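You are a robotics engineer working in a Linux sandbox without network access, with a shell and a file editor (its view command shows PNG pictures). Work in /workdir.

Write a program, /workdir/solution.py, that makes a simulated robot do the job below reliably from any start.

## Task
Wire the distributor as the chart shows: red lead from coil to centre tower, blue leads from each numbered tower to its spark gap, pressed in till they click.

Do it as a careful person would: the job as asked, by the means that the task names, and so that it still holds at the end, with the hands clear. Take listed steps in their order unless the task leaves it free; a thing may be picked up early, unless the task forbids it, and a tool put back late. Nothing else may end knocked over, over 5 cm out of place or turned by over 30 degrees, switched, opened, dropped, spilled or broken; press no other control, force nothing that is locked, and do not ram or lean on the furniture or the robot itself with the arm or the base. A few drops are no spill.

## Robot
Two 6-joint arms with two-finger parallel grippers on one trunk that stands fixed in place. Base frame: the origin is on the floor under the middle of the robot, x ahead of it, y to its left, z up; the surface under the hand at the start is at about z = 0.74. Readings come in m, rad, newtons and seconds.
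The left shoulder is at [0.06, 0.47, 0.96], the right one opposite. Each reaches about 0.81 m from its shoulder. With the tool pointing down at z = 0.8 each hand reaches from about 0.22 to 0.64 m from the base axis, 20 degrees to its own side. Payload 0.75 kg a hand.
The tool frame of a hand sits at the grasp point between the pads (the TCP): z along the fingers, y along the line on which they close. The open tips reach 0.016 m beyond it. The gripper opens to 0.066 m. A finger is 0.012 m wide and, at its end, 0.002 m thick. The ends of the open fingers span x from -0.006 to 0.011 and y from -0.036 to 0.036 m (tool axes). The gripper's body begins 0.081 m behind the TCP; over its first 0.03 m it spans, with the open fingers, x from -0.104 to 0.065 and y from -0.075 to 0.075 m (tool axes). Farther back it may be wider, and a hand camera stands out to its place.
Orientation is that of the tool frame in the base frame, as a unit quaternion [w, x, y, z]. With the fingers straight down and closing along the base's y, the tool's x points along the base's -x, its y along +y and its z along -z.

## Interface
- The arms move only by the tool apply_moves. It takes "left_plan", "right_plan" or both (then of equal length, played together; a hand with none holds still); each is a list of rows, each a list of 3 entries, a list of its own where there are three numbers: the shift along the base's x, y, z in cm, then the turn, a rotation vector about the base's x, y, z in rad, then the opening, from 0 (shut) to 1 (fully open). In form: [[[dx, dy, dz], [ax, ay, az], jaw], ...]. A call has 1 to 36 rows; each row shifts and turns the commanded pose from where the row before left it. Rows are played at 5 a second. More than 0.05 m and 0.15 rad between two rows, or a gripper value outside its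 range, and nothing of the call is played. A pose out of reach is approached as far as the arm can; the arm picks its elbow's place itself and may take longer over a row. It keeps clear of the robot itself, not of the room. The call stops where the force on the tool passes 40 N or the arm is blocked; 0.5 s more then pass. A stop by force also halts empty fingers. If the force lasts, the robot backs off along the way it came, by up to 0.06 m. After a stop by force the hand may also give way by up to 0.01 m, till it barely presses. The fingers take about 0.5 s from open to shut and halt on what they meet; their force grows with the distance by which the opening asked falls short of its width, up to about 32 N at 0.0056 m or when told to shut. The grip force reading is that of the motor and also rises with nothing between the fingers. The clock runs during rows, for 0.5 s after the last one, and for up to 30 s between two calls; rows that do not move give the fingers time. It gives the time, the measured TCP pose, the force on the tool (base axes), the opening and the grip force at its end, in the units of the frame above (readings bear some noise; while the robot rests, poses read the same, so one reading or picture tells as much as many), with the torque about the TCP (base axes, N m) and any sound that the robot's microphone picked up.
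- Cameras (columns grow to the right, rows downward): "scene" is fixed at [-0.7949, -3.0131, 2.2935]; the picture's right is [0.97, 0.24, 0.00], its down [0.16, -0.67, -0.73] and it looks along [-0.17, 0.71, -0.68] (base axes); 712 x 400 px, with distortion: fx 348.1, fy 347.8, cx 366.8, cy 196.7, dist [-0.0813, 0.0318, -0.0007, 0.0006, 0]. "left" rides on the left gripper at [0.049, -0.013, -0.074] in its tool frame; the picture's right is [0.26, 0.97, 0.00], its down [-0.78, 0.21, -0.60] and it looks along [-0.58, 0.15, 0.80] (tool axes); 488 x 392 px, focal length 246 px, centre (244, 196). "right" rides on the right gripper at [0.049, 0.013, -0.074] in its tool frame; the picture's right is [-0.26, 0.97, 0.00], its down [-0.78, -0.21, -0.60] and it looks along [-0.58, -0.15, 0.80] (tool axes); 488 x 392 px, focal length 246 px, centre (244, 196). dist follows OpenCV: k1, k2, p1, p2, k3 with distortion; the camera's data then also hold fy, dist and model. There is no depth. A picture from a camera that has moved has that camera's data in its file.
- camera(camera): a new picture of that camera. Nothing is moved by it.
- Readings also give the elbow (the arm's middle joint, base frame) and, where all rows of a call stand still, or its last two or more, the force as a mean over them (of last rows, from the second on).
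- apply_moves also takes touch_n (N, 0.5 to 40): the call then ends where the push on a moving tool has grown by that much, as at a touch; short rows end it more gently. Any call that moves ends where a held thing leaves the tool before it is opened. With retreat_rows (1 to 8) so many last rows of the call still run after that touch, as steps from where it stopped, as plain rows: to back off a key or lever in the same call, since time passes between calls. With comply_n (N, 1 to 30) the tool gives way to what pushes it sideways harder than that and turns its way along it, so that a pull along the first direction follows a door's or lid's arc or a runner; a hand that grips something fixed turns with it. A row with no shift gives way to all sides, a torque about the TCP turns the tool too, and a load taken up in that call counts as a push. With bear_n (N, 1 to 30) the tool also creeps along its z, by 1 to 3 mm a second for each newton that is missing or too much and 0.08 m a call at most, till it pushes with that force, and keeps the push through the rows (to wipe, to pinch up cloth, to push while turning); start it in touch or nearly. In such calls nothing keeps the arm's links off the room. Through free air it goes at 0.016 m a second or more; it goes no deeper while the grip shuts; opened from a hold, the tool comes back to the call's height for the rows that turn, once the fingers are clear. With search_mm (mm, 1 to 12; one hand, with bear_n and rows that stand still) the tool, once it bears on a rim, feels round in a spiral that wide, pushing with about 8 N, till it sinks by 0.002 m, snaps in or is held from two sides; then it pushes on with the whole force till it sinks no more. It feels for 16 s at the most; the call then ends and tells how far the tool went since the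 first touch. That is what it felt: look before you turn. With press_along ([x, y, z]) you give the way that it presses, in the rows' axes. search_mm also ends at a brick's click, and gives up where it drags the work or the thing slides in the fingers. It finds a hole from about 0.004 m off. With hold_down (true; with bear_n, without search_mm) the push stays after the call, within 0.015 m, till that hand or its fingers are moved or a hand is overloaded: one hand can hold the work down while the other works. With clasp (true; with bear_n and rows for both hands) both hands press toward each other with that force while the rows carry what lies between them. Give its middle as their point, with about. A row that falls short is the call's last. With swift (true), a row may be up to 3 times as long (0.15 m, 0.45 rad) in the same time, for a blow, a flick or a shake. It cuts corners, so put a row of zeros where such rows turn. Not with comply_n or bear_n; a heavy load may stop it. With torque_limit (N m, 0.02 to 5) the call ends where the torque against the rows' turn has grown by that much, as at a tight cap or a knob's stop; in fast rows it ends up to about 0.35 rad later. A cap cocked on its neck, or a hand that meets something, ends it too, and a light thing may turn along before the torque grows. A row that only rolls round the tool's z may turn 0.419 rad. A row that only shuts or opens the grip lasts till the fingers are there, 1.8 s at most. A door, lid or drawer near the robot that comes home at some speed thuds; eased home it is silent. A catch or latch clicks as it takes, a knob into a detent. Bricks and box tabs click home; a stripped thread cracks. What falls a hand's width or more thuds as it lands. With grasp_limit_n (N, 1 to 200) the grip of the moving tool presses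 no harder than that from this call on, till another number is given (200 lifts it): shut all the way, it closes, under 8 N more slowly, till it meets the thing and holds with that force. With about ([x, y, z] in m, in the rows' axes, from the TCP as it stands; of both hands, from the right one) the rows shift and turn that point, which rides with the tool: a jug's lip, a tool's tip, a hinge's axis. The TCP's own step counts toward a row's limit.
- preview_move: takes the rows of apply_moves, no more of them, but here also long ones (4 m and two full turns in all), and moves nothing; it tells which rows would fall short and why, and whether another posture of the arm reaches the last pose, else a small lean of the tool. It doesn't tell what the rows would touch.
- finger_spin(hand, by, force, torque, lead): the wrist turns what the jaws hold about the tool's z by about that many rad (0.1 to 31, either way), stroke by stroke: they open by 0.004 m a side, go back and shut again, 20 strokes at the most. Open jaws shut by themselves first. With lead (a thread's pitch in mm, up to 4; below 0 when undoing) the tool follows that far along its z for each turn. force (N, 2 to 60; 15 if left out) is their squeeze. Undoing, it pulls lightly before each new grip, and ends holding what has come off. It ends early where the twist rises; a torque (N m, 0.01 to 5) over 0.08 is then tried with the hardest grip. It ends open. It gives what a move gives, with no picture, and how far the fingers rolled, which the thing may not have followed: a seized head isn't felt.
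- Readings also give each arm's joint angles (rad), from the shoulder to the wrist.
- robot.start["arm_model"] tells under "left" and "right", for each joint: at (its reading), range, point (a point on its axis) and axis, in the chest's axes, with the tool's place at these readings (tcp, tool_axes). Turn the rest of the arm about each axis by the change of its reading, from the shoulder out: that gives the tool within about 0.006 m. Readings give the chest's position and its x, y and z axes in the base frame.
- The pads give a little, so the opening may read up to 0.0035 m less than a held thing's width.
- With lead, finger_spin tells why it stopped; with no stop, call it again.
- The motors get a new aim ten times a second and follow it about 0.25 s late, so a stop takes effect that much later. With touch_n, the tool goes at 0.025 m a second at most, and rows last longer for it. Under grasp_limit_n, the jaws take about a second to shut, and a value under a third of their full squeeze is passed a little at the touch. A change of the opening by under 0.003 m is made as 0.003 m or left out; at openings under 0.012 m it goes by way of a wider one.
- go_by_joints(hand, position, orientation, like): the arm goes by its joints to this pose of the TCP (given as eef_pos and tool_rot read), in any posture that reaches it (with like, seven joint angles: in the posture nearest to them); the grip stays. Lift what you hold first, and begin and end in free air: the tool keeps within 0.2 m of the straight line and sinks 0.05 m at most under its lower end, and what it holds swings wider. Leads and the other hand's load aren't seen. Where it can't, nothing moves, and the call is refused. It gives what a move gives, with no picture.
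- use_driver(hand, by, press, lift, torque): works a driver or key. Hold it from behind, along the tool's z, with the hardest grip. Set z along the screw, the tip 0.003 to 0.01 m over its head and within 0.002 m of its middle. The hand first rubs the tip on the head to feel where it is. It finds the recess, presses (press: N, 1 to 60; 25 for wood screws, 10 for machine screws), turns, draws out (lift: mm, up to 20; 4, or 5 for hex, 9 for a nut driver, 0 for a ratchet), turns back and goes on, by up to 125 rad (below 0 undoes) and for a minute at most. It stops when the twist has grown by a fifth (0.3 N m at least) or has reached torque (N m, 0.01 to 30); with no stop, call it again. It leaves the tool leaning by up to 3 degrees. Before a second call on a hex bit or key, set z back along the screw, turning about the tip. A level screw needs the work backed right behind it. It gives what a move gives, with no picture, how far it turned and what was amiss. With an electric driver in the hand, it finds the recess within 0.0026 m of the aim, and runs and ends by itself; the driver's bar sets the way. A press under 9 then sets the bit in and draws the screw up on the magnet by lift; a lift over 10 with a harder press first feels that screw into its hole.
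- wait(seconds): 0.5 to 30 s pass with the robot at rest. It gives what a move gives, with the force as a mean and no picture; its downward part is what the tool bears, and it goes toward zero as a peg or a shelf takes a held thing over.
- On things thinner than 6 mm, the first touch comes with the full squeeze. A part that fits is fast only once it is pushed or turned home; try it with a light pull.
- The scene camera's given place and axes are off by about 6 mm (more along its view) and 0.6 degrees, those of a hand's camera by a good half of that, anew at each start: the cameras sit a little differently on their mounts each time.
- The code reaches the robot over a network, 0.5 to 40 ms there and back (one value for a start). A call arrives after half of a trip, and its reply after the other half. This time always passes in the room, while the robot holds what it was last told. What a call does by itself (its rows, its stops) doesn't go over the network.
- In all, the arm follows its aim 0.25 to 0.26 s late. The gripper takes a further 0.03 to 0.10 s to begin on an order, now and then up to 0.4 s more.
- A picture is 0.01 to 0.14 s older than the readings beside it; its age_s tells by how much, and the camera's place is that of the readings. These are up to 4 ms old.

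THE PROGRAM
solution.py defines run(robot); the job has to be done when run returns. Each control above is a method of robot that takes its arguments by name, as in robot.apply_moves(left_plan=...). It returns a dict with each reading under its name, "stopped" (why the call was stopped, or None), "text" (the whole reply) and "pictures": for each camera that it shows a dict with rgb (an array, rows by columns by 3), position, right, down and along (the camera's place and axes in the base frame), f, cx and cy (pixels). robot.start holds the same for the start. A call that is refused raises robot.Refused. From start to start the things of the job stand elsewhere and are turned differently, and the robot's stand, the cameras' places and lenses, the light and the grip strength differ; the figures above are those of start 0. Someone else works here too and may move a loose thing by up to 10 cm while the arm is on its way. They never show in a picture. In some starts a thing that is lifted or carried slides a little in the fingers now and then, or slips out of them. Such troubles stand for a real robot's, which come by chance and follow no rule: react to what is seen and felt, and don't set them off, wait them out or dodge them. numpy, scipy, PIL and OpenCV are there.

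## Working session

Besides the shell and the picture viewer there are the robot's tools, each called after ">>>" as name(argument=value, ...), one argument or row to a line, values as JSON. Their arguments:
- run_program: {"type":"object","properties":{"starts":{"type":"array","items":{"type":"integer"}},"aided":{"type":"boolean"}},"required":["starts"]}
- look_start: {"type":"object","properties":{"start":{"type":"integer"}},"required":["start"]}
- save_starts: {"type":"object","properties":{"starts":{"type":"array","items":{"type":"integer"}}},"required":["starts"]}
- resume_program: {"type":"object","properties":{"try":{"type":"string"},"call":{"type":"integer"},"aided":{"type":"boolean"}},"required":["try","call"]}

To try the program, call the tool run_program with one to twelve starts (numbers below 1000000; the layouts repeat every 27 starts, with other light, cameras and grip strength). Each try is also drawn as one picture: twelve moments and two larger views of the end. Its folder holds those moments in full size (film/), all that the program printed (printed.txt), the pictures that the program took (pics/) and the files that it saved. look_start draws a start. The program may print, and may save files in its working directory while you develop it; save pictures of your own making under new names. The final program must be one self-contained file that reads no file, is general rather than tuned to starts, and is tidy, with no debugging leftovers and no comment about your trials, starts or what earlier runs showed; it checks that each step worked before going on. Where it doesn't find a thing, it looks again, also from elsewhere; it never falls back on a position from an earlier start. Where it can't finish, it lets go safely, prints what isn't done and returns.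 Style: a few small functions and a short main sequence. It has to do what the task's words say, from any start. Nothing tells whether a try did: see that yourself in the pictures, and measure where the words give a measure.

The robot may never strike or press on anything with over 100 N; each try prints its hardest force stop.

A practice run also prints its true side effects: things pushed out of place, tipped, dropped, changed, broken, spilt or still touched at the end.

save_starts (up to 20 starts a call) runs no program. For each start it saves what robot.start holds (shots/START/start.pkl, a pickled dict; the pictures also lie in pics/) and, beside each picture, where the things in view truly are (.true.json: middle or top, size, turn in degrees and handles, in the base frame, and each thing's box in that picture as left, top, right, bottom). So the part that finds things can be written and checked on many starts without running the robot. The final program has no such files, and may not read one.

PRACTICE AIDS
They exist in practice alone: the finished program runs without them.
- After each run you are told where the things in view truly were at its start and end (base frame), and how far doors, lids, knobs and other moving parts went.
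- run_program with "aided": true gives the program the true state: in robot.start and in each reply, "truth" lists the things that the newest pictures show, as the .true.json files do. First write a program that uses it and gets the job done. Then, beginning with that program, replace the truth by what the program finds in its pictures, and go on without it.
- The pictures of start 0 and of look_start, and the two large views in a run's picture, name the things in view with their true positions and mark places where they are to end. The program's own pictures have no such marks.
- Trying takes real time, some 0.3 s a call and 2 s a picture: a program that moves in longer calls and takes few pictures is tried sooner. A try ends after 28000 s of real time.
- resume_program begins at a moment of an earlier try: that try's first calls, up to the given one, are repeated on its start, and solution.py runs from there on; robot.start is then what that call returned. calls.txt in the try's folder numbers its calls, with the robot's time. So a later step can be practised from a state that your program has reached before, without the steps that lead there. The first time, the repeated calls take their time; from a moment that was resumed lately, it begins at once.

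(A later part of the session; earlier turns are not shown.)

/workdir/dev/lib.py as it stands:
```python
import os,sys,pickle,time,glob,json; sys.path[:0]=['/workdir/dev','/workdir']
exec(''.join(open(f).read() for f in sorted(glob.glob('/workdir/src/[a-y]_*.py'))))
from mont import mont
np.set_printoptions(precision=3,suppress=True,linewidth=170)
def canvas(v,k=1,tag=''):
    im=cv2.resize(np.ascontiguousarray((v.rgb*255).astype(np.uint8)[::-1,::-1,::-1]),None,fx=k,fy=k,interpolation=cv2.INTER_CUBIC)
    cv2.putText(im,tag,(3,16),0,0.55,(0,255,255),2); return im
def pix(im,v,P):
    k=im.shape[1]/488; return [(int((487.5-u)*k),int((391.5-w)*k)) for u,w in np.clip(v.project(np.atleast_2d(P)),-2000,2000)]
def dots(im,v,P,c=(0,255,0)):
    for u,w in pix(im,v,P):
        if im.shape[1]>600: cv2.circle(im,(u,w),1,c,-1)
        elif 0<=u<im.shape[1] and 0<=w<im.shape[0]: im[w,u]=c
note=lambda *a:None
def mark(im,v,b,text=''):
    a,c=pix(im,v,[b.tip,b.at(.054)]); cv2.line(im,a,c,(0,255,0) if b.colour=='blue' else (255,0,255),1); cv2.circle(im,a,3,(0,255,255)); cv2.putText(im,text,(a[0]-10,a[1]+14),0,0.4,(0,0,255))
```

```bash
cd /workdir && cat dev/tail.py mk.sh dev/l.sh dev/s.sh dev/ed.py; sed -n 1,60p src/c_board.py; ls; ls runs 2>/dev/null | tail -3
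```

```text
# ---- development only
import pickle, sys, traceback
np.set_printoptions(precision=3, suppress=True, linewidth=220, floatmode='maxprec')
LOG = []; CALLS = [0]; TRUTH = [None]; VIEWS = []
def fmt(x):
    if isinstance(x, np.ndarray): return str(x.round(1 if np.abs(x).max() > 1.5 else 3))
    if isinstance(x, (float, np.floating)): return f'{x:.2f}'
    if isinstance(x, (list, tuple)): return '(' + ' '.join(map(fmt, x)) + ')'
    return str(x)
OUT = open('notes.txt', 'w')
def note(*a):
    OUT.write(f'c{CALLS[0]} p{len(LOG) - 1} ' + ' '.join(map(fmt, a)) + '\n'); OUT.flush()
class Spy:
    def __init__(s, robot): s.robot = robot; s.start = robot.start; s.Refused = robot.Refused
    def __getattr__(s, k):
        def f(**kw):
            CALLS[0] += 1; r = getattr(s.robot, k)(**kw); TRUTH[0] = r.get('truth')
            extra = [l[:260] for l in r['text'].split('\n') if not l.startswith(('left_', 'right_', 'chest', 'time', 'stops so far')) and 'joints allow' not in l and l != 'heard: snap']
            if k == 'camera': s.last = r['pictures'][kw['camera']]
            elif extra or r['stopped']: note('!!', 'snap' in r['text'], [e.replace('out of reach, approached as far as the arm can', 'oor').replace('(the readings are from after the stop)', '') for e in extra])
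            return r
        return f
_look = Arm.look
def look(self):
    if len(LOG) > 380: raise RuntimeError('budget')
    v = _look(self); rgb = self.robot.last['rgb']
    LOG.append(dict(jpg=cv2.imencode('.jpg', rgb, [1, 97])[1], arm=self.name, tag=sys._getframe(1).f_code.co_name + '/' + sys._getframe(2).f_code.co_name, eye0=v.eye, axes0=v.axes, f=v.f,
                    reading=self.reading, errors=self.errors, mount=self.mount, truth=TRUTH[0], call=CALLS[0], width=self.width, fits=[], view=v.__dict__,
                    board=None if BENCH[0].board is None else (*BENCH[0].board.origin[:2], BENCH[0].board.yaw)))
    v.log = LOG[-1]
    for old in LOG[:-6]:
        if 'view' in old: d = old.pop('view'); old.update(eye=d['eye'], axes=d['axes'])
    return v
Arm.look = look
_fitted = Boot.fitted
def fitted(self, views, *a, **k):
    b = _fitted(self, views, *a, **k); views[0].log['fits'].append((b.tip, b.axis, b.agree)); return b
Boot.fitted = fitted
BENCH = [None]
_init = Bench.__init__
def init(self, robot): BENCH[0] = self; _init(self, robot)
Bench.__init__ = init
STATES = {}
TRIES = 9
def mark(bench, lead):
    arm = getattr(bench, lead.hand); note('=====', LEADS.index(lead), len(bench.plugged), arm.reply['time'])
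    keep = lambda o, skip: {k: v for k, v in o.__dict__.items() if k not in skip}; e = bench.expected
    STATES[CALLS[0]] = dict(lead=LEADS.index(lead), board=(*bench.board.origin[:2], bench.board.yaw), plugged=bench.plugged, expected=e and (e.tip, e.axis, e.colour),
        lying=[(b.tip, b.axis, b.colour) for b in bench.lying], arms={n: pickle.loads(pickle.dumps(keep(getattr(bench, n), ('robot', 'reply', 'held')))) for n in ('left', 'right')})
    pickle.dump(STATES, open('states.pkl', 'wb'))
def oops(trouble):
    tb = traceback.extract_tb(sys.exc_info()[2]); note('OOPS', str(trouble)[:60], '/'.join(f.name for f in tb[1:])); A = BENCH[0].busy; note('  at', (BENCH[0].board.local(A.pose()[0]) / MM).round(), A.pose()[1][:, 2], A.q.round(2), A.force, A.torque)
    bench = BENCH[0]; arm = bench.busy; other = bench.left if arm is bench.right else bench.right
    if np.linalg.norm(other.pose()[0] - bench.park_pose(other)[0]) < .05 and np.linalg.norm(arm.pose()[0] - bench.board.origin) < .3:
        with suppress(Trouble):
            bench.aim_at(other, bench.board.world(np.array([-.02, 0, .15])), bench.heading(other, 65), 45 * DEG, .45); observe(other); bench.travel(other, *bench.park_pose(other), 2)
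def observe(arm): arm.look(); note('observed')
def resumed(robot):
    import base64
    st = pickle.loads(base64.b64decode(RESUME)); bench = Bench(robot); bench.board = Board(*st['board']); bench.plugged = st['plugged']; bench.lying = [Boot(*b) for b in st['lying']]
    bench.expected = st['expected'] and Boot(*st['expected'])
    for n, d in st['arms'].items(): getattr(bench, n).__dict__.update(d)
    bench.busy = getattr(bench, LEADS[st['lead']].hand)
    for lead in LEADS[st['lead']:st['lead'] + COUNT]: wire(bench, lead)
    print(bench.plugged)
_run = resumed if 'RESUME' in globals() else run
def run(robot):
    try: _run(Spy(robot))
    except Exception: note('EXC', repr(sys.exc_info()[1])[:150], [f.name for f in traceback.extract_tb(sys.exc_info()[2])][2:], traceback.extract_tb(sys.exc_info()[2])[-1].lineno); print(repr(sys.exc_info()[1])[:150])
    for old in LOG:
        if 'view' in old: d = old.pop('view'); old.update(eye=d['eye'], axes=d['axes'])
    pickle.dump(LOG, open('log.pkl', 'wb'))
#!/bin/bash
# mk.sh [RUN call count]
cd /workdir && cat src/[a-y]_*.py > solution.py
if [ -n "$1" ]; then python -c "
import pickle,base64,sys
print('RESUME = %r\nCOUNT = ${3:-5}' % base64.b64encode(pickle.dumps(pickle.load(open('runs/$1/states.pkl','rb'))[$2])))" >> solution.py; fi
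cat dev/tail.py >> solution.py && python -m py_compile solution.py && python dev/lint.py && date
#!/bin/bash
# l.sh RUN START LEAD : compact story from a lead on
awk -v k="===== $3 " 'index($0,k){f=1} f' /workdir/runs/$1_start$2/notes.txt | grep -E "${P:- free | plan | take |OOPS|unplug|pulled|chosen|EXC}" | cut -d' ' -f2- | sed 's/  */ /g; s/\[ /[/g; s/ \]/]/g; s/\. / /g; s/\.\]/]/g; s/\b0\.\([0-9]\)/.\1/g; s/ cost / $/; s/ ((.*//; s/the lead hangs awkwardly.*/awk/; s/second_end/2nd/; s/first_end/1st/; s/take_and_plug.//; s/did not get through its move (stopped in row [0-9]*/stop/; s/.move.follow.command//; s/.follow.command//; s/OOPS the/!!/; s/OOPS/!!/; s/chosen blue/ch/' | cut -c1-${W:-110} | head -${N:-40} | tr '\n' ';'; echo
#!/bin/bash
# s.sh RUN start... : one line per step
r=$1; shift; L=${@:-$(ls /workdir/runs | grep ^$r | sed 's/.*start//' | sort -n)}
for s in $L; do echo "## $s"; grep -E "${P:-free|plan|take|OOPS|hooked|EXC}" /workdir/runs/${r}_start$s/notes.txt | sed 's/  */ /g; s/\[ /[/g; s/ \]/]/g; s/\. / /g; s/\.\]/]/g; s/\b0\.\([0-9]\)/.\1/g; s/second_end/2nd/; s/first_end/1st/; s/did not get through its move (stopped in/stop/; s/ True//; s/ cost / $/; s/^c[0-9]* //' | cut -c1-${W:-130} | head -${N:-60}; done
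def sub(f, a, b):
    f = '/workdir/' + f; s = open(f).read(); assert s.count(a) == 1, (f, a, s.count(a)); open(f, 'w').write(s.replace(a, b))
def between(f, a, b, new):
    f = '/workdir/' + f; s = open(f).read(); i = s.index(a); j = s.index(b, i) if b else len(s); open(f, 'w').write(s[:i] + new + s[j:])
A, B, C, D, E, F, G, H, I = ['src/' + n + '.py' for n in 'a_head b_view c_board d_boot e_arm f_bench g_grip h_plug i_main'.split()]

# ---------------------------------------------------------------- the board

# In mm from the middle of the plate's underside; x runs from the spark gaps to the distributor.
SOCKETS = {"coil": (48.5, 118, 145), "centre tower": (48.5, 13, 148),
           "tower 1": (72.5, 37, 142), "tower 2": (24.5, 37, 142),
           "tower 3": (72.5, -11, 142), "tower 4": (24.5, -11, 142),
           **{f"gap {n}": (-63.7, 81 - 53 * n, 79) for n in (1, 2, 3, 4)}}
POST_FEET = {"coil": 118, "gap": 49.6, "tower": 122, "centre": 122}
POSTS = [(x, y, POST_FEET[name.split()[0]], z, 9.3, 9) for name, (x, y, z) in SOCKETS.items()]
BODIES = [(48.5, 13, 88.5, 122, 50, 46.3), (48.5, 13, 61, 88.5, 43.7, 43.7),
          (48.5, 118, 14, 109, 27.6, 27.6), (48.5, 118, 109, 118, 27.6, 20.4)]
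ROUND_PARTS = np.array(POSTS + BODIES) * MM                      # x, y, foot, top, radius at foot and top
BOXES = np.array([[(-101.6, -159.6, 0), (104.4, 156.3, 14)], [(-101.5, -157.8, 14), (-42.2, 57.4, 49.6)]]) * MM


def fixed_board_edges():
    parts = []
    for x, y, z0, z1, r0, r1 in ROUND_PARTS:
        count = 16 if r0 < 0.02 else 36
        parts += [circle(np.array([x, y, z0]), r0, count), circle(np.array([x, y, z1]), r1, count)]
    for name, top in SOCKETS.items():
        parts.append(circle(np.array(top) * MM, 3.7 * MM, 12))
        if name.startswith("gap"):
            parts.append(circle(np.array([-101.5, top[1], 32.2]) * MM, 10.9 * MM, 12, EY, EZ))
    parts += [circle(np.array([48.5, 118, z]) * MM, 27.6 * MM, 36) for z in (44.2, 70.4)]
    for (x0, y0, _), (x1, y1, z) in BOXES:
        corners = np.array([[x0, y0, z], [x1, y0, z], [x1, y1, z], [x0, y1, z]])
        parts += [segment(a, b, int(np.linalg.norm(b - a) / 0.008)) for a, b in zip(corners, np.roll(corners, 1, 0))]
    return parts


BOARD_EDGES = fixed_board_edges()


def hidden_by_board(points, eye):
    """Which points the board's own parts hide from the eye (all in the board's frame)."""
    sight = eye - points + 1e-9
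    hidden = np.zeros(len(points), bool)
    for x, y, z0, z1, r0, r1 in ROUND_PARTS:
        a, b = (z0 + 3e-4 - points[:, 2]) / sight[:, 2], (z1 - 3e-4 - points[:, 2]) / sight[:, 2]
        first, last = np.maximum(np.minimum(a, b), 0), np.minimum(np.maximum(a, b), 1)
        t = (([x, y] - points[:, :2]) * sight[:, :2]).sum(axis=1) / (sight[:, :2] ** 2).sum(axis=1)
        q = points + np.clip(t, first, last)[:, None] * sight
        radius = r0 + (r1 - r0) * (q[:, 2] - z0) / (z1 - z0)
        hidden |= (first < last) & (np.hypot(q[:, 0] - x, q[:, 1] - y) < radius - 3e-4)
    for low, high in BOXES:
        a, b = (low + 5e-4 - points) / sight, (high - 5e-4 - points) / sight
        hidden |= np.maximum(np.minimum(a, b).max(axis=1), 0) < np.minimum(np.maximum(a, b).min(axis=1), 1)
    return hidden


class Board:
    def __init__(self, x, y, yaw):
        self.origin, self.yaw, self.axes = np.array([x, y, TABLE]), yaw, turn(EZ * yaw)

    def world(self, points):
        return points @ self.axes.T + self.origin

    def local(self, points):
__pycache__
dev
mk.sh
mont.py
notes.txt
pics
runs
shots
solution.py
src
src_old3
src_old4
src_old5
src_old6
src_old7
src_old8
src_old9
start0
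031_start23
031_start3
031_start6
```

```bash
cd /workdir && cp -r src src_old10 && cat src/b_view.py src/d_boot.py
```

```text
# ---------------------------------------------------------------- pictures

class View:
    """A picture with its camera's place (eye) and axes (columns: right, down, along)."""

    def __init__(self, picture):
        self.rgb = picture["rgb"].astype(np.float32) / 255
        self.lab = cv2.GaussianBlur(cv2.cvtColor(self.rgb, cv2.COLOR_RGB2Lab), (0, 0), 0.8)
        self.size = np.array(self.rgb.shape[1::-1])
        self.f = picture["f"]
        self.centre = np.array([picture["cx"], picture["cy"]]) - 0.5
        self.eye = np.array(picture["position"], float)
        self.axes = Rotation.from_matrix(np.array([picture[k] for k in ("right", "down", "along")]).T).as_matrix()
        self.edge_maps = self.board = None

    def project(self, points):
        q = (points - self.eye) @ self.axes
        return self.f * q[..., :2] / np.maximum(q[..., 2:], 1e-3) + self.centre

    def ray(self, pixel):
        return unit(self.axes @ np.append((pixel - self.centre) / self.f, 1))

    def outline(self, points, tangents):
        """Pixels and edge normals of outline points, and which of them lie in the picture."""
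        pixels = self.project(points)
        along = unit(self.project(points + 1e-4 * tangents) - pixels + 1e-9)
        return pixels, along[:, ::-1] * [-1, 1], ((pixels > 4) & (pixels < self.size - 5)).all(axis=1)

    def nearest_edges(self, pixels, normals, reach):
        """Looks along each normal for an edge; gives its place and a weight."""
        steps = np.arange(-reach - 1, reach + 1.1, 0.5)
        line = pixels[:, None] + steps[:, None] * normals[:, None]
        colours = sum(sample(self.lab, line + k * normals[:, None, ::-1] * [-1, 1]) for k in (-1, 0, 1)) / 3
        slope = np.linalg.norm(colours[:, 2:] - colours[:, :-2], axis=2)
        before, at, after, steps = slope[:, :-2], slope[:, 1:-1], slope[:, 2:], steps[2:-2]
        merit = np.where((at > before) & (at >= after), np.minimum(at, 12) * np.exp(-(steps / reach) ** 2), 0)
        best = np.arange(len(pixels)), merit.argmax(axis=1)
        offset = steps[best[1]] + 0.25 * (before - after)[best] / np.minimum((before - 2 * at + after)[best], -1e-6)
        weight = np.clip((at[best] - 1.2) / 5, 0, 1) * (merit[best] > 0)
        return pixels + np.clip(offset, -reach, reach)[:, None] * normals, weight

    def best_shift(self, pixels, normals, reach):
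        """The shift in pixels that lays an outline best on edges of its own direction, and its score."""
        if self.edge_maps is None:
            gx, gy = cv2.Sobel(self.lab, -1, 1, 0) / 8, cv2.Sobel(self.lab, -1, 0, 1) / 8
            slopes = [np.linalg.norm(gx * np.cos(a) + gy * np.sin(a), axis=2) for a in np.arange(8) * np.pi / 8]
            self.edge_maps = [np.pad(cv2.GaussianBlur((on - off) / (on + off + 4), (0, 0), 1.2), 64)
                              for on, off in zip(slopes, slopes[4:] + slopes[:4])]
        kinds = np.round(np.arctan2(normals[:, 1], normals[:, 0]) * 8 / np.pi).astype(int) % 8
        side = 2 * reach + 1
        score = np.zeros((side, side), np.float32)
        for (u, v), kind in zip(np.round(pixels).astype(int) + 64 - reach, kinds):
            score += self.edge_maps[kind][v:v + side, u:u + side]
        v, u = np.unravel_index(score.argmax(), score.shape)
        return np.array([u, v]) - reach, float(score.max())


def sample(image, pixels):
    pixels = pixels.astype(np.float32)
    return cv2.remap(image, pixels[..., 0], pixels[..., 1], cv2.INTER_LINEAR, borderMode=cv2.BORDER_REPLICATE)


def circle(centre, radius, count, u=EX, v=EY):
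    """Points and tangents."""
    a = np.linspace(0, 2 * np.pi, count, endpoint=False)[:, None]
    return centre + radius * (np.cos(a) * u + np.sin(a) * v), np.cos(a) * v - np.sin(a) * u


def segment(a, b, count):
    """Points and tangents."""
    return a + (np.arange(count)[:, None] + 0.5) / count * (b - a), np.tile(unit(b - a), (count, 1))


def flanks(eye, foot, axis, length, r0, r1, count):
    """The two silhouette lines of a cone's frustum."""
    height = (eye - foot) @ axis
    across = eye - foot - height * axis
    c = np.clip((r0 + (r1 - r0) * height / length) / np.linalg.norm(across), -1, 1)
    u, v = c * unit(across), np.sqrt(1 - c * c) * np.cross(axis, unit(across))
    return [segment(foot + r0 * w, foot + length * axis + r1 * w, count) for w in (u + v, u - v)]


def joined(parts):
    return np.vstack([p for p, _ in parts]), np.vstack([t for _, t in parts])


# ---------------------------------------------------------------- the boots

# Distance from the pin's tip and radius, in mm: chamfer, pin, body, cone.
BOOT = np.array([(0, 1.6), (1.8, 3.2), (14, 3.2), (14, 8), (38, 8), (54, 4.2)]) * MM
PIN = 14 * MM
# Spots (along, across) that should be black, brass and cable, and pairs of spots on either side of the outline.
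BLACK_SPOTS = np.array([(s, t) for s in (19, 25, 31, 37) for t in (-5, 0, 5)] + [(43, -3), (43, 3), (49, 0)]) * MM
BRASS_SPOTS = np.array([(s, t) for s in (3, 6, 9) for t in (-1.5, 1.5)]) * MM
CABLE_SPOTS = np.array([(58, 0), (61, 0), (64, 0)]) * MM
FLANK_PAIRS = np.array([[(s, k * (r - 2.5)), (s, k * (r + 3))] for k in (1, -1)
                        for s, r in ((18, 8), (25, 8), (32, 8), (38, 8), (44, 6.5), (50, 5.2))]) * MM
END_PAIRS = np.array([[(s, 0), (s, t)] for s in (4, 8, 62) for t in (-7, 7)]
                     + [[(17, 6), (10, 7)], [(17, -6), (10, -7)], [(3, 0), (-4, 0)], [(49, 0), (59, 0)]]) * MM


def ramp(x, low, high):
    return np.clip((x - low) / (high - low), 0, 1)


def colour_maps(view):
    """How black, brass, red and blue each pixel is."""
    r, g, b = cv2.GaussianBlur(view.rgb, (0, 0), 0.8).transpose(2, 0, 1)
    top = np.maximum(np.maximum(r, g), b)
    light = np.percentile(top, 92)
    scale = top + 0.04
    black = ramp(top / light, 0.62, 0.42) * ramp((top - np.minimum(np.minimum(r, g), b)) / light, 0.16, 0.08)
    brass = ramp((g - b) / scale, 0.14, 0.30) * ramp((r - g) / scale, 0.42, 0.30) * ramp((r - g) / scale, -0.04, 0.03)
    red = ramp((r - g) / scale, 0.25, 0.50)
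    blue = ramp((b - r) / scale, 0.20, 0.45)
    return np.dstack([black, brass, red, blue])


def boot_scores(view, maps, tips, axis):
    """For each guess, how much it looks like a boot, and how red and how blue its cable is."""
    across = unit(np.cross(axis, tips - view.eye))

    def at(image, spots):
        return sample(image, view.project(tips[:, None] + spots[:, :1] * axis + spots[:, 1:] * across[:, None]))

    flanks, ends = (ramp(np.linalg.norm(at(view.lab, pairs[:, 0]) - at(view.lab, pairs[:, 1]), axis=2), 2, 10).mean(axis=1)
                    for pairs in (FLANK_PAIRS, END_PAIRS))
    black, brass, cable = (at(maps, spots).mean(axis=1) for spots in (BLACK_SPOTS, BRASS_SPOTS, CABLE_SPOTS))
    return flanks * ends * black[:, 0] ** 2 * (0.5 + 0.5 * brass[:, 1]) * (0.3 + 0.7 * cable[:, 2:].max(axis=1)), cable[:, 2:]


class Boot:
    """A boot by its pin's tip and its axis, which points to the cable; tail leads from the tip to points on the cable."""

    def __init__(self, tip, axis, colour=None, tail=np.zeros((0, 3))):
        self.tip, self.axis, self.colour, self.tail = tip, unit(axis), colour, tail

    def at(self, distance):
        return self.tip + distance * self.axis

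    def overlaps(self, other, eye):
        """Whether the two look like one boot from there."""
        mine, theirs = (unit(np.array([boot.at(s) for s in (0.022, 0.032, 0.042)]) - eye) for boot in (self, other))
        return np.linalg.norm(mine[:, None] - theirs, axis=2).min() * np.linalg.norm(self.tip - eye) < 0.008

    def edges(self, eye):
        parts = []
        for (s0, r0), (s1, r1), count in zip(BOOT[[0, 1, 3, 4]], BOOT[[1, 2, 4, 5]], (1, 6, 9, 7)):
            parts += flanks(eye, self.at(s0), self.axis, s1 - s0, r0, r1, count)
        across = unit(np.cross(self.axis, eye - self.tip))
        near = np.cross(across, self.axis)
        for (s, r), count in zip(BOOT[[0, 3, 5]], (4, 9, 5)):
            side = 1 if s > PIN or (eye - self.at(s)) @ self.axis > 0 else -1
            a = np.linspace(-1, 1, count)[:, None]
            parts.append((self.at(s) + r * (side * np.cos(a) * near + np.sin(a) * across),
                          np.cos(a) * across - side * np.sin(a) * near))
        return joined(parts)

    def moved(self, step):
        middle, axis = self.at(0.027) + step[:3], turn(step[3:]) @ self.axis
        return Boot(middle - 0.027 * axis, axis, self.colour)

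    def fitted(self, views, belief, reaches=(5, 4, 3, 2, 2)):
        """Fits the outline to the views' edges; belief(boot) gives what else is known, in standard deviations.

        Blur and the fingers falsify the boot's width, so that is left free and its length tells the range.
        """
        boot, swell = self, 0.04
        for reach in reaches:
            marks, in_sight = [], 0
            for view in views:
                points, tangents = boot.edges(view.eye)
                arms = points - boot.at(0.027)
                radial = arms - np.outer(arms @ boot.axis, boot.axis)
                pixels, normals, inside = view.outline(points + swell * radial, tangents)
                found, weight = view.nearest_edges(pixels, normals, reach)
                if view.board:
                    inside &= ~hidden_by_board(view.board.local(points), view.board.local(view.eye))
                marks.append((view, arms, radial, found, normals, weight * inside))
                in_sight += max(inside.sum(), 0.7 * len(inside))

            def misses(x):
                middle, spin = boot.at(0.027) + x[:3], turn(x[3:6])
                return np.concatenate([((view.project(middle + (arms + x[6] * radial) @ spin.T) - found) * normals).sum(axis=1)
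                                       for view, arms, radial, found, normals, _ in marks])

            def costs(x):
                miss = misses(x)
                return np.r_[np.sqrt(weights) * miss / (1 + (miss * 4 / reach) ** 2) ** 0.4,
                             belief(boot.moved(x[:6])), x[3:6], (x[6] - 0.04) / 0.08]

            weights = np.concatenate([mark[-1] for mark in marks])
            x = least_squares(costs, np.r_[np.zeros(6), swell], x_scale=[1e-3] * 3 + [0.03] * 4, max_nfev=8).x
            agree = float(weights @ (np.abs(misses(x)) < 0.8)) / in_sight
            boot, swell = boot.moved(x[:6]), x[6]
        boot.agree, boot.swell = agree, swell
        return boot


def best_boots(view, middles, axes, least, most):
    """The boots that the view shows, out of all pairs of these middles and axes, best first."""
    maps, guesses = colour_maps(view), []

    def colours(points):
        pixels = view.project(points)
        inside = ((pixels > 0) & (pixels < view.size)).all(axis=1)
        return maps[tuple((pixels * inside[:, None]).astype(int).T[::-1])] * inside[:, None]

    middles = middles[colours(middles)[:, 0] > 0.5]
    for axis in axes:
        tips = middles[colours(middles + 0.033 * axis)[:, 2:].max(axis=1) > 0.15][:30000] - 0.027 * axis
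        if len(tips):
            score, cable = boot_scores(view, maps, tips, axis)
            guesses += [(score[i], tips[i], axis, cable[i]) for i in np.flatnonzero(score > least)]
    boots = []
    for score, tip, axis, (red, blue) in sorted(guesses, key=lambda guess: -guess[0])[:3000]:
        boot = Boot(tip, axis, "red" if red > blue else "blue")
        boot.score = score
        if len(boots) < most and not any(boot.overlaps(other, view.eye) for other in boots):
            boots.append(boot)
    return boots


def likeness(view, boot):
    """How sure a fitted boot is: about 2 for a plain one, below 1 for a dark patch beside a passing cable."""
    maps, across = colour_maps(view), unit(np.cross(boot.axis, boot.tip - view.eye))

    def at(image, spots):
        return sample(image, view.project(boot.tip + spots @ [boot.axis, across])[None])[0]

    ring = at(maps, circle(np.array([0.06, 0]), 0.011, 24, *np.eye(2))[0])[:, 2:].max(axis=1)
    passing = max(np.minimum(ring, np.roll(ring, k)).max() for k in range(9, 13))
    mottled = ramp(at(view.lab, BLACK_SPOTS * [1, 0.7]).std(axis=0).sum(), 5, 14)
    return (boot_scores(view, maps, boot.tip[None], boot.axis)[0][0] + boot.agree + 0.3 * at(maps, BRASS_SPOTS)[:, 1].max()
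            - 0.5 * passing - 0.4 * mottled)


def cable_map(view, colour):
    """How much each pixel has a cable's colour, which is fuller than that of the cap or the plate."""
    r, g, b = cv2.GaussianBlur(view.rgb, (0, 0), 0.8).transpose(2, 0, 1)
    fullness = (r - g) / (r + 0.06) if colour == "red" else (b - r) / (b + 0.06)
    return np.minimum(1.5 * cv2.GaussianBlur(ramp(fullness, 0.35, 0.55), (0, 0), 2), 1)


def trace_cable(boot, views):
    """Follows a boot's cable for a hand's width through several views; gives the boot's tail."""
    maps = [cable_map(view, boot.colour) for view in views]
    paths, scores = np.array([[boot.at(0.042), boot.at(0.054)]]), np.zeros(1)
    steps = grid(np.zeros(3), *[(0.003 * axis, 4) for axis in np.eye(3)])
    steps = steps[abs(np.linalg.norm(steps, axis=1) - 0.012) < 0.0015]
    for _ in range(9):
        points, bend = paths[:, -1:] + steps, 1 - unit(paths[:, -1] - paths[:, -2]) @ unit(steps).T
        scores = scores[:, None] - bend - 10 * ramp(bend, 0.8, 1.2) + np.mean(
            [sample(colour, view.project(points)) for colour, view in zip(maps, views)], axis=0) ** 2
        best = np.unravel_index(np.argsort(-scores, axis=None)[:3000], scores.shape)
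        paths, scores = np.concatenate([paths[best[0]], points[best][:, None]], axis=1), scores[best]
        _, distinct = np.unique(paths[:, -1].round(5), axis=0, return_index=True)
        paths, scores = paths[distinct], scores[distinct]
    return paths[scores.argmax(), 2:] - boot.tip


def grid(centre, *steps):
    """Points around a centre; each further argument is a step vector and how many steps to go either way."""
    points = centre[None]
    for vector, count in steps:
        points = (points[:, None] + np.arange(-count, count + 1)[:, None] * vector).reshape(-1, 3)
    return points
```

```bash
cd /workdir && for s in 0 1 2 18 6 10 19; do echo "## $s"; N=26 W=90 dev/l.sh 031 $s 0; done
```

```text
## 0
p12 chosen red [.279 .187 .748] 38;p18 free [-3 30 3] [-.01 -.13 .99];p18 plan centre tower -11 $11.05 [51 43 164] [-.03 -.13 .99];p18 !! awk;p21 chosen red [.355 .615 .747] 38;p28 free [12 -15 -20] [-.01 -.02 1];p28 plan coil -81 $13.50 [35 104 146] [-.02 .01 1];p41 take l [26 109 139] [-0 -.01 1] $.30 h 11 .01 38 28;p61 ch [.338 .349 .747] 38;p67 free [-3 66 -80] [-.07 .26 .96];p67 plan gap 1 -36 $7.98 [-28 84 44] [.09 .26 .96];p82 take l [-37 82 39] [.19 .1 .98] $5.80 h -19 -.15 30 28;p106 ch [.279 -.103 .748] 0;p112 ch [.291 -.392 .747] 38;p118 free [10 -59 -85] [.06 -.2 .98];p118 plan gap 2 74 $13.30 [-19 -86 76] [.28 .29 .92];p141 unplug [7 -37 30] 40.32 21.30;p141 take r [-64 -25 92] [0 0 1] $.04 h 77 .00 38 28 ();p145 !! right arm stop 2nd/unplug;p154 ch [.319 -.227 .745] 38;p160 free [-1 -29 -5] [.03 .55 .83];p160 plan gap 2 34 $21.26 [-48 -50 87] [-.29 .47 .83];p160 !! awk;p163 ch [.392 -.39 .747] 38;p169 free [-2 -34 -6] [-.13 .48 .87];p169 plan gap 2 29 $15.16 [-48 -55 86] [-.35 .35 .87];
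## 1
p12 ch [.258 .183 .746] 38;p18 chosen red [.374 .261 .747] 38;p24 free [-2 -45 -34] [-.05 -.2 .98];p24 plan coil -59 $1.03 [8 97 124] [-.2 -.06 .98];p39 take l [12 94 124] [-.16 -.08 .98] $.33 h -1 .16 38 28;p65 ch [.35 .326 .748] 38;p72 free [-23 40 -44] [-.11 -.29 .95];p72 plan gap 1 -29 $6.80 [-63 75 48] [-.24 -.2 .95];p87 take l [-68 66 54] [-.19 -.18 .97] $9.10 h -96 -.20 30 28;p105 ch [.291 -.241 .746] 22;p111 free [1 -3 -149] [.85 -.36 .39];p111 plan gap 2 76 $62.61 [-84 -145 8] [.34 .92 .19];p111 !! awk;p114 ch [.347 -.311 .747] 38;p117 !! right arm stop fetch/pick_up/lift_lead/go;p120 ch [.387 -.415 .747] 38;p126 free [16 -72 -104] [.09 -.27 .96];p126 plan gap 2 71 $19.18 [-11 -88 77] [.36 .28 .89];p126 !! awk;p129 ch [.288 -.338 .746] 38;p135 free [13 -67 -90] [.09 -.19 .98];p135 plan gap 2 71 $19.12 [-17 -89 63] [.29 .3 .91];p152 take r [-37 -152 66] [.4 .57 .72] $12.80 h 83 -.65 38 28;p176 ch [.359 -.28 .746] 38;p183 free [-30 -11 -54] [.17 -.35 .92];p183 plan gap 3 116 $7.78 [-37 -109 79] [.22 .34 .91];
## 2
p12 chosen red [.365 .317 .747] 30;p18 free [13 39 -28] [.04 .09 1];p18 plan coil -80 $3.62 [89 112 130] [.1 -.02 1];p31 take l [91 119 126] [.21 .06 .98] $2.36 h -66 -.03 38 28;p55 ch [.245 .448 .747] 38;p61 free [-1 63 -78] [-.03 .22 .98];p61 plan gap 1 -35 $6.34 [-28 80 42] [.1 .2 .98];p78 take l [-35 85 38] [.09 .2 .98] $4.88 h -78 .18 30 28;p96 ch [.198 -.168 .746] 38;p103 free [-93 -78 -84] [.3 -.19 .93];p103 plan gap 2 95 $11.75 [22 -111 40] [.17 .32 .93];p124 unplug [-6 -32 37] 70.54 19.75;p124 take r [-64 -25 92] [0 0 1] $.02 h 95 .00 38 28 ();p128 !! right arm stop 2nd/unplug;p137 ch [.32 -.37 .747] 38;p143 free [-8 -67 -90] [-.04 -.24 .97];p143 plan gap 2 45 $16.31 [-91 -112 58] [.48 -.01 .88];p144 !! right arm stop 1st/plug/bring/go;p148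 ch [.313 -.148 .747] 38;p154 free [26 -66 -82] [-.01 -.17 .99];p154 plan gap 2 25 $14.22 [-26 -115 68] [.13 .05 .99];p173 !! right arm stop 1st/plug/push_home/enter/hover/shift;p181 ch [.304 -.106 .75] 38;p188 free [-8 -45 -2] [-.14 .55 .83];p188 plan gap 2 10 $8.99 [-64 -70 102] [-.24 .51 .83];p197 !! right arm stop 1st/plug/push_home/enter/hover/shift;
## 18
p12 chosen red [.226 .183 .745] 38;p18 free [15 -43 -26] [-.87 .14 .47];p18 plan coil -65 $1.57 [15 86 132] [-.25 .85 .47];p33 take l [12 99 124] [-.1 -.06 .99] $.81 h -1 .10 30 28;p53 ch [.214 .266 .745] 38;p59 free [20 71 -86] [-.06 .23 .97];p59 plan gap 1 -30 $6.59 [-11 80 42] [.06 .23 .97];p78 take l [-39 83 40] [.24 .15 .96] $3.94 h -25 -.15 30 28;p104 ch [.252 -.266 .747] 0;p110 ch [.219 -.338 .746] 38;p116 free [29 -64 -111] [.03 -.25 .97];p116 plan gap 2 70 $19.57 [-14 -73 75] [.33 .21 .92];p116 !! awk;p119 ch [.343 -.254 .745] 38;p125 free [5 -37 7] [-.26 .65 .71];p125 plan gap 2 100 $18.56 [-28 -14 99] [-.6 -.37 .71];p164 unplug None None 26.56;p164 take r [-64 -25 92] [0 0 1] $.05 h 101 .00 38 28 ();p168 !! right arm stop 2nd/unplug;p177 ch [.26 -.526 .746] 38;p183 free [17 -69 -84] [-.02 -.2 .98];p183 plan gap 2 30 $15.52 [-91 -97 62] [.46 -.06 .89];p184 !! something is in the right hand's way 1st/plug/bring/go;p188 ch [.445 -.312 .748] 38;p195 free [-34 -11 -45] [.43 -.16 .89];p195 plan gap 2 85 $19.44 [-59 -123 94] [.18 .65 .74];
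## 6
p12 chosen red [.234 .324 .746] 38;p18 free [2 -45 -29] [-.01 -.22 .98];p18 plan coil -55 $.79 [12 90 129] [-.19 -.12 .98];p31 take l [18 87 124] [-.1 -.11 .99] $.81 h 5 .11 30 28;p51 ch [.374 .444 .748] 38;p57 free [-2 61 -79] [-.01 .2 .98];p57 plan gap 1 -15 $10.47 [-50 87 41] [.04 .2 .98];p72 take l [-55 87 39] [.14 .18 .97] $4.93 h -72 .13 30 28;p94 ch [.269 -.121 .748] 38;p101 free [14 21 -169] [.26 -.34 .9];p101 plan gap 2 90 $22.92 [-86 -69 71] [.3 .52 .8];p101 !! awk;p104 ch [.33 -.38 .748] 38;p114 free [6 -52 -190] [.09 -.18 .98];p114 plan gap 2 90 $20.52 [-12 -76 39] [.17 .38 .91];p114 !! awk;p118 ch [.288 -.291 .746] 38;p128 free [-49 -56 -177] [.17 -.21 .96];p128 plan gap 2 80 $15.84 [-28 -197 20] [.23 .65 .73];p143 take r [-90 -248 19] [.97 .2 -.14] $13.83 h 111 -.77 38 28;p146 !! something is in the right hand's way 2nd/take_loose/go;p149 take l [-26 -216 25] [.39 .85 .36] $5.18 h 7 -.80 30 28;p153 !! left arm stop 2nd/plug/bring/travel;p156 take l [-19 -203 17] [.42 .76 .51] $11.25 h 8 -.72 22 28;p159 !! something is in the left hand's way 2nd/take_loose/go;p162 take r [-94 -245 25] [.99 .12 -.07] $13.01 h 107 -.92 38 28;
## 10
p11 chosen red [.289 .35 .746] 38;p17 free [-5 70 -66] [-.03 .04 1];p17 plan coil -95 $3.18 [119 117 92] [.05 .03 1];p36 take l [116 105 91] [.07 -0 1] $2.57 h -73 -.02 38 28;p68 ch [.403 .458 .748] 38;p74 free [-8 -44 -133] [-.08 .91 .41];p74 plan gap 1 10 $17.85 [-133 -23 12] [.12 .91 .4];p74 !! awk;p77 ch [.246 .467 .747] 38;p87 free unseen;p87 plan gap 1 -80 $13.79 [-126 17 27] [-.19 -.03 .98];p87 !! left arm stop 1st/plug/bring/travel;p91 ch [.603 .503 .749] 38;p91 !! left arm stop fetch/pick_up/go;p97 ch [.594 .507 .749] 30;p97 !! left arm stop fetch/pick_up/go;p112 !! no blue lead can be taken fetch;p132 !! no blue lead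 can be taken fetch;p152 !! no blue lead can be taken fetch;p172 !! no blue lead can be taken fetch;p192 !! no blue lead can be taken fetch;
## 19
p12 chosen red [.276 .086 .747] 38;p18 free [-3 76 -60] [-.05 .02 1];p18 plan coil -95 $3.17 [125 115 98] [.03 .04 1];p33 take l [129 109 98] [.03 0 1] $2.16 h -67 -.01 30 28;p55 ch [.372 .302 .747] 38;p67 free [-93 98 -278] [.48 -0 .88];p67 plan gap 1 -40 $10.30 [-117 201 21] [.53 -.44 .73];p85 take l [-195 210 6] [.68 -.32 .67] $7.96 h -68 -.63 30 28;p87 !! left arm stop 2nd/take_loose/travel;p90 take l [-210 192 19] [.73 -.2 .65] $4.73 h -87 -.35 30 28;p90 !! left arm stop 2nd/take_loose/travel;p93 take l [-194 184 17] [.73 -.14 .67] $6.14 h 58 -.37 38 28;p110 !! a lead has hooked the hand 2nd/plug/withdraw;p114 ch [.443 -.297 .748] 22;p121 free [61 34 -88] [.23 -.08 .97];p121 plan gap 2 115 $17.03 [-96 -37 77] [-.15 .48 .86];p142 take l [-101 -20 77] [.02 .37 .93] $4.51 h 8 -.08 30 28;p167 !! boot did not snap into the tower 2 2nd/plug/push_home;p181 take r [-48 -318 5] [.36 .93 .03] $13.24 h 48 -1.00 38 28;p186 !! something is in the right hand's way 2nd/plug/bring/go;p189 take r [-53 -306 8] [.86 .51 .01] $16.16 h 118 -.98 38 28;p194 !! something is in the right hand's way 2nd/plug/bring/go;p197 unplug [-57 -276 13] 17.12 16.03;p197 take r [-64 -25 92] [0 0 1] $.09 h 113 .00 38 28 ();p201 !! right arm stop 2nd/unplug;p210 ch [.377 -.498 .747] 38;
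```

```bash
cd /workdir && for s in 0 2 18 19; do grep -A7 " unplug " runs/031_start$s/notes.txt | grep -E "held|!!|  at" | cut -c1-260; grep -A12 " unplug " runs/031_start$s/notes.txt | grep -E "  at" | cut -c1-260; done; grep -B3 -A3 "press" runs/031_start19/notes.txt | grep -A30 "^c[0-9]* p15[0-9]" | cut -c1-200 | head -40
```

```text
c456 p145 held [ 0.1 -1.4  6.3] [-0.788 -0.013 -0.615] 15.10
c457 p145 !! False (stopped in row 11 (right hand): the force on the tool passed its limit at 40 N ; the commanded pose is now the measured one)
c457 p145   at [-65. -33. 102.] [ 0.176  0.789 -0.588] [ 0.8  0.6  1.8  1.9  0.4 -2.2] [ 2.9  4.5 -5.6] [-0.23  0.11  0.03]
c382 p128 held [ 1.1 -2.3  7.9] [-0.788 -0.002 -0.615] 15.20
c383 p128 !! False (stopped in row 16 (right hand): the force on the tool passed its limit at 40 N ; the commanded pose is now the measured one)
c383 p128   at [-63. -31. 105.] [-0.06   0.782 -0.621] [ 0.9  0.6  1.6  1.4  0.5 -1.9] [ 1.6  4.5 -6.3] [0.09 0.05 0.06]
c383 p128   at [-63. -31. 105.] [-0.06   0.782 -0.621] [ 0.9  0.6  1.6  1.4  0.5 -1.9] [ 1.6  4.5 -6.3] [0.09 0.05 0.06]
c486 p168 held [-0.1 -3.   9.8] [-0.788 -0.006 -0.616] 15.10
c487 p168 !! False (stopped in row 13 (right hand): the force on the tool passed its limit at 40 N ; the commanded pose is now the measured one)
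c487 p168   at [-65. -32. 106.] [-0.128  0.774 -0.62 ] [ 0.6  0.4  2.1  1.4  0.8 -2.3] [ 1.7  3.6 -5.9] [-0.02  0.02  0.09]
c487 p168   at [-65. -32. 106.] [-0.128  0.774 -0.62 ] [ 0.6  0.4  2.1  1.4  0.8 -2.3] [ 1.7  3.6 -5.9] [-0.02  0.02  0.09]
c679 p201 held [1.  1.1 7.2] [-0.788  0.025 -0.615] 15.20
c680 p201 !! False (stopped in row 14 (right hand): the force on the tool passed its limit at 40 N ; the commanded pose is now the measured one)
c680 p201   at [-62. -31. 103.] [-0.291  0.732 -0.615] [ 0.6  0.6  1.8  1.2  1.  -2.2] [2.2 2.8 0.2] [0.09 0.06 0.01]
c472 p157 lowered
c474 p159   one [ 1.7 -1.1 -1.7] [-1.5 -1.6] 340
c474 p159   off [ 1.2 -0.4 -1.9] [-1.7 -1.3] 128 0.54
c492 p159   press 12/6/-1 15/7/0 20/7/1 19/7/7 23/6/9 29/5/8 29/5/9 28/2/9 33/2/9 30/3/9 30/2/9 32/4/10 32/1/10 35/2/10 32/1/10 32/1/10
c494 p161   one [ 0.5  0.7 -9.3] [-1.5 -1.5] 347
c494 p161   off [ 1.2  0.1 -9.3] [-2.2 -1. ] 118 0.51
c494 p161 higher 2.38
c515 p161   press 11/9/-1 14/1/0 18/2/-0 23/3/-1 27/3/-1 31/1/-1 34/3/-0 33/4/-0 33/3/-0 34/2/-0 34/1/-0 35/3/-0 34/0/-0 34/1/-0 34/1/1 34/1/1
c517 p163   one [  1.1  -2.  -10. ] [-1.5 -0.1] 355
c517 p163   off [  0.3  -0.3 -10.2] [-1.9  0.5] 117 0.52
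c531 p163 !! False (stopped in row 3 (left hand): the force on the tool passed its limit at 44 N ; the commanded pose is now the measured one)
c532 p163   press 10/9/-0 16/4/1 18/1/0 22/1/1 26/6/1 27/1/1 32/1/1 34/1/1 36/0/2 36/1/2 38/2/2 38/2/2
c534 p165   one [ -0.2   0.3 -11.6] [-1.6 -1. ] 353
c534 p165   off [  0.2  -0.1 -11.5] [-1.7 -0.8] 108 0.49
c552 p165   press 0/3/1 6/4/-0 13/5/-0 14/5/-0 18/0/-0 22/2/-0 32/3/1 32/4/0 38/3/1 36/3/1 35/2/1 34/2/1 38/1/1 37/1/1 38/1/1 39/1/1
c554 p167   one [  0.2  -0.1 -12.1] [-1.7 -0.9] 347
c554 p167   off [  0.3  -0.  -12.1] [-1.9 -0.6] 114 0.46
c554 p167 OOPS the boot did not snap into the tower 2 second_end/take_and_plug/plug/push_home
```

```bash
cd /workdir && grep -E "entry|held" runs/031_start19/notes.txt | sed -n '1,40p' | grep -B1 "tower 2" | cut -c1-160; grep -E "entry|held" runs/029_start25/notes.txt | grep -B1 "tower 1" | cut -c1-160; echo; for r in 029 030 031; do for f in runs/${r}_start*/notes.txt; do grep -E "entry|held| press" $f | grep -B1 -A2 "entry tower 2" | awk -v f=$(echo $f | sed 's/runs.//; s/.notes.txt//; s/start//') '/held/&&!e{h=$0} /entry tower 2/{e=$0; n=0} / press/{if(e&&!n){n=1; sub(/^c[0-9]* p[0-9]* /,"",h); sub(/.*entry tower 2/,"",e); print f, h, e, $(NF-1), $NF; e=""}}'; done; done | cut -c1-150; cat dev/t_plan2.py
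```

```text
c449 p146 held [-2.6  0.8  8. ] [-0.865  0.003 -0.501] 15.20
c454 p147 entry tower 2 cost 2.92 h -68 w -68
--
c609 p185 held [-0.   0.9 11.9] [-0.792 -0.001 -0.61 ] 15.20
c613 p186 entry tower 2 cost 11.23 h 75 w 75
c642 p193 held [-0.2  0.9 11.2] [-0.792  0.002 -0.61 ] 15.40
c646 p194 entry tower 2 cost 14.60 h 75 w 75
c245 p79 held [-2.8 -0.1  6.6] [-0.871  0.014 -0.491] 15.50
c249 p80 entry tower 1 cost 3.20 h -30 w -30

029_17 held [ 0.1 -3.   5.5] [-0.837  0.065 -0.543] 16.30  cost 6.94 h 84 w 84 37/2/1 40/4/1
029_17 held [-0.8 -3.5  9. ] [-0.867  0.032 -0.498] 16.30  cost 11.49 h -4 w -32 24/9/10* 28/5/10*
029_18 held [-5.4  0.5 12.3] [-0.854  0.144 -0.501] 16.20  cost 0.96 h -39 w -39 0/1/12 -0/1/20
029_18 held [ 3.3 -2.3 14.1] [-0.8   -0.02  -0.599] 15.10  cost 2.84 h 83 w 83 30/3/7 30/1/7
029_20 held [-4.  -1.7  9.7] [-0.771  0.032 -0.636] 16.50  cost 9.85 h 66 w 95 18/6/12* 25/1/13*
029_21 held [0.1 0.1 5.3] [-0.702 -0.011 -0.712] 16.00  cost 3.82 h -60 w -88 15/2/9* 17/6/9*
029_22 held [-1.3 -0.8  9.3] [-0.796 -0.03  -0.605] 15.20  cost 1.74 h -57 w -57 15/8/9* 19/4/10*
029_23 held [ 1.4 -0.1  8.3] [-0.867 -0.003 -0.499] 15.10  cost 1.98 h -65 w -65 21/6/13* 23/1/12*
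029_24 held [-0.8  0.8  6.5] [-0.867  0.011 -0.498] 16.20  cost 2.81 h -40 w -40 27/8/12* 29/6/12*
029_25 held [-1.  -0.3  8. ] [-0.788 -0.03  -0.615] 15.80  cost 3.17 h -63 w -63 23/6/12* 26/7/12*
029_26 held [-1.2  0.6  7.2] [-0.863 -0.003 -0.505] 15.10  cost 1.26 h -60 w -60 18/12/12* 18/9/12*
029_8 held [-1.   0.1  7.7] [-0.758  0.004 -0.652] 15.40  cost 2.20 h -53 w -53 12/6/9* 15/6/10*
030_17 held [-3.7 -0.5  9.5] [-0.795  0.018 -0.606] 15.30  cost 3.73 h -64 w -64 10/3/8* 13/1/10*
030_24 held [-1.5  1.   7.5] [-0.873  0.024 -0.487] 16.20  cost 2.58 h -40 w -40 16/0/11* 22/1/10*
030_7 held [-1.8 -0.3  8.2] [-0.865 -0.002 -0.502] 15.30  cost 0.79 h -54 w -54 18/9/11* 23/3/12*
031_1 held [ 2.9 -0.3  9. ] [-0.817  0.003 -0.576] 15.90  cost 12.10 h 76 w 76 31/5/7 30/1/7
031_11 held [-1.6  0.3  6. ] [-0.86   0.009 -0.51 ] 15.20  cost 0.92 h -54 w -54 10/9/12* 16/0/12*
031_12 held [-2.2 -1.7  7.2] [-0.779  0.008 -0.627] 15.40  cost 3.40 h -59 w -59 13/3/11* 16/5/10*
031_19 held [-2.6  0.8  8. ] [-0.865  0.003 -0.501] 15.20  cost 2.92 h -68 w -68 32/1/10 32/1/10
031_22 held [ 1.  -0.4 10.4] [-0.869 -0.024 -0.494] 15.20  cost 1.03 h -60 w -60 30/1/5 30/1/5
031_23 held [ 0.2 -0.1  9.8] [-0.863  0.002 -0.505] 15.10  cost 1.54 h -65 w -65 18/9/12* 22/2/11*
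031_3 held [-3.  -2.   9.2] [-0.787  0.026 -0.617] 15.50  cost 3.65 h -34 w -34 13/8/11* 20/2/11*
from lib import *
class R:
    start={f'{n}_{k}':v for n in('left','right') for k,v in (('width',.066),('joint angles',[0,0,0,1,0,1,0]),('contact_force',[0,0,0]),('wrist_torque',[0,0,0]))}
up=Boot(np.zeros(3),EZ)
def show(b,a,lead,free):
    c,e,B=plan(b,a,a.held,free); b.plugged+=(e.socket,); other=[n for n in lead.sockets if n!=e.socket][0]; on=onward_costs(b,b.arms,other); g=loose_grip(b,B,on); b.plugged=b.plugged[:-1]; o=on[g.arm,g.tilt]
    return f'{c:.0f} {e.socket[0]+e.socket[-1]} h{e.heading/DEG:.0f} e{e.cost:.0f} B{",".join(map(str,(b.board.local(B.at(.027))/MM).round().astype(int)))} {g.arm.name[0]}{bearing(g.toward)/DEG:.0f} t{g.tilt/DEG:.0f} {g.cost-o[0]:.0f} > {o[1]/DEG:.0f} {o[0]:.0f}'
if __name__=='__main__':
  for x,y in ((.38,-.07),(.38,.04),(.38,.14),(.43,-.01),(.43,.09),(.48,-.07),(.48,.04),(.48,.14)):
    b=Bench(R); b.board=Board(x,y,0); print('#',x,y)
    for i,lead in enumerate(LEADS):
        b.lead=lead; a=b.busy=getattr(b,lead.hand); a.held=usual_grip()
        if str(i) in sys.argv[1]: print(' | '.join(show(b,a,lead,usual_free_boot(a.held,lead.colour,side)) for side in (1,-1)))
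        b.plugged+=lead.sockets
```

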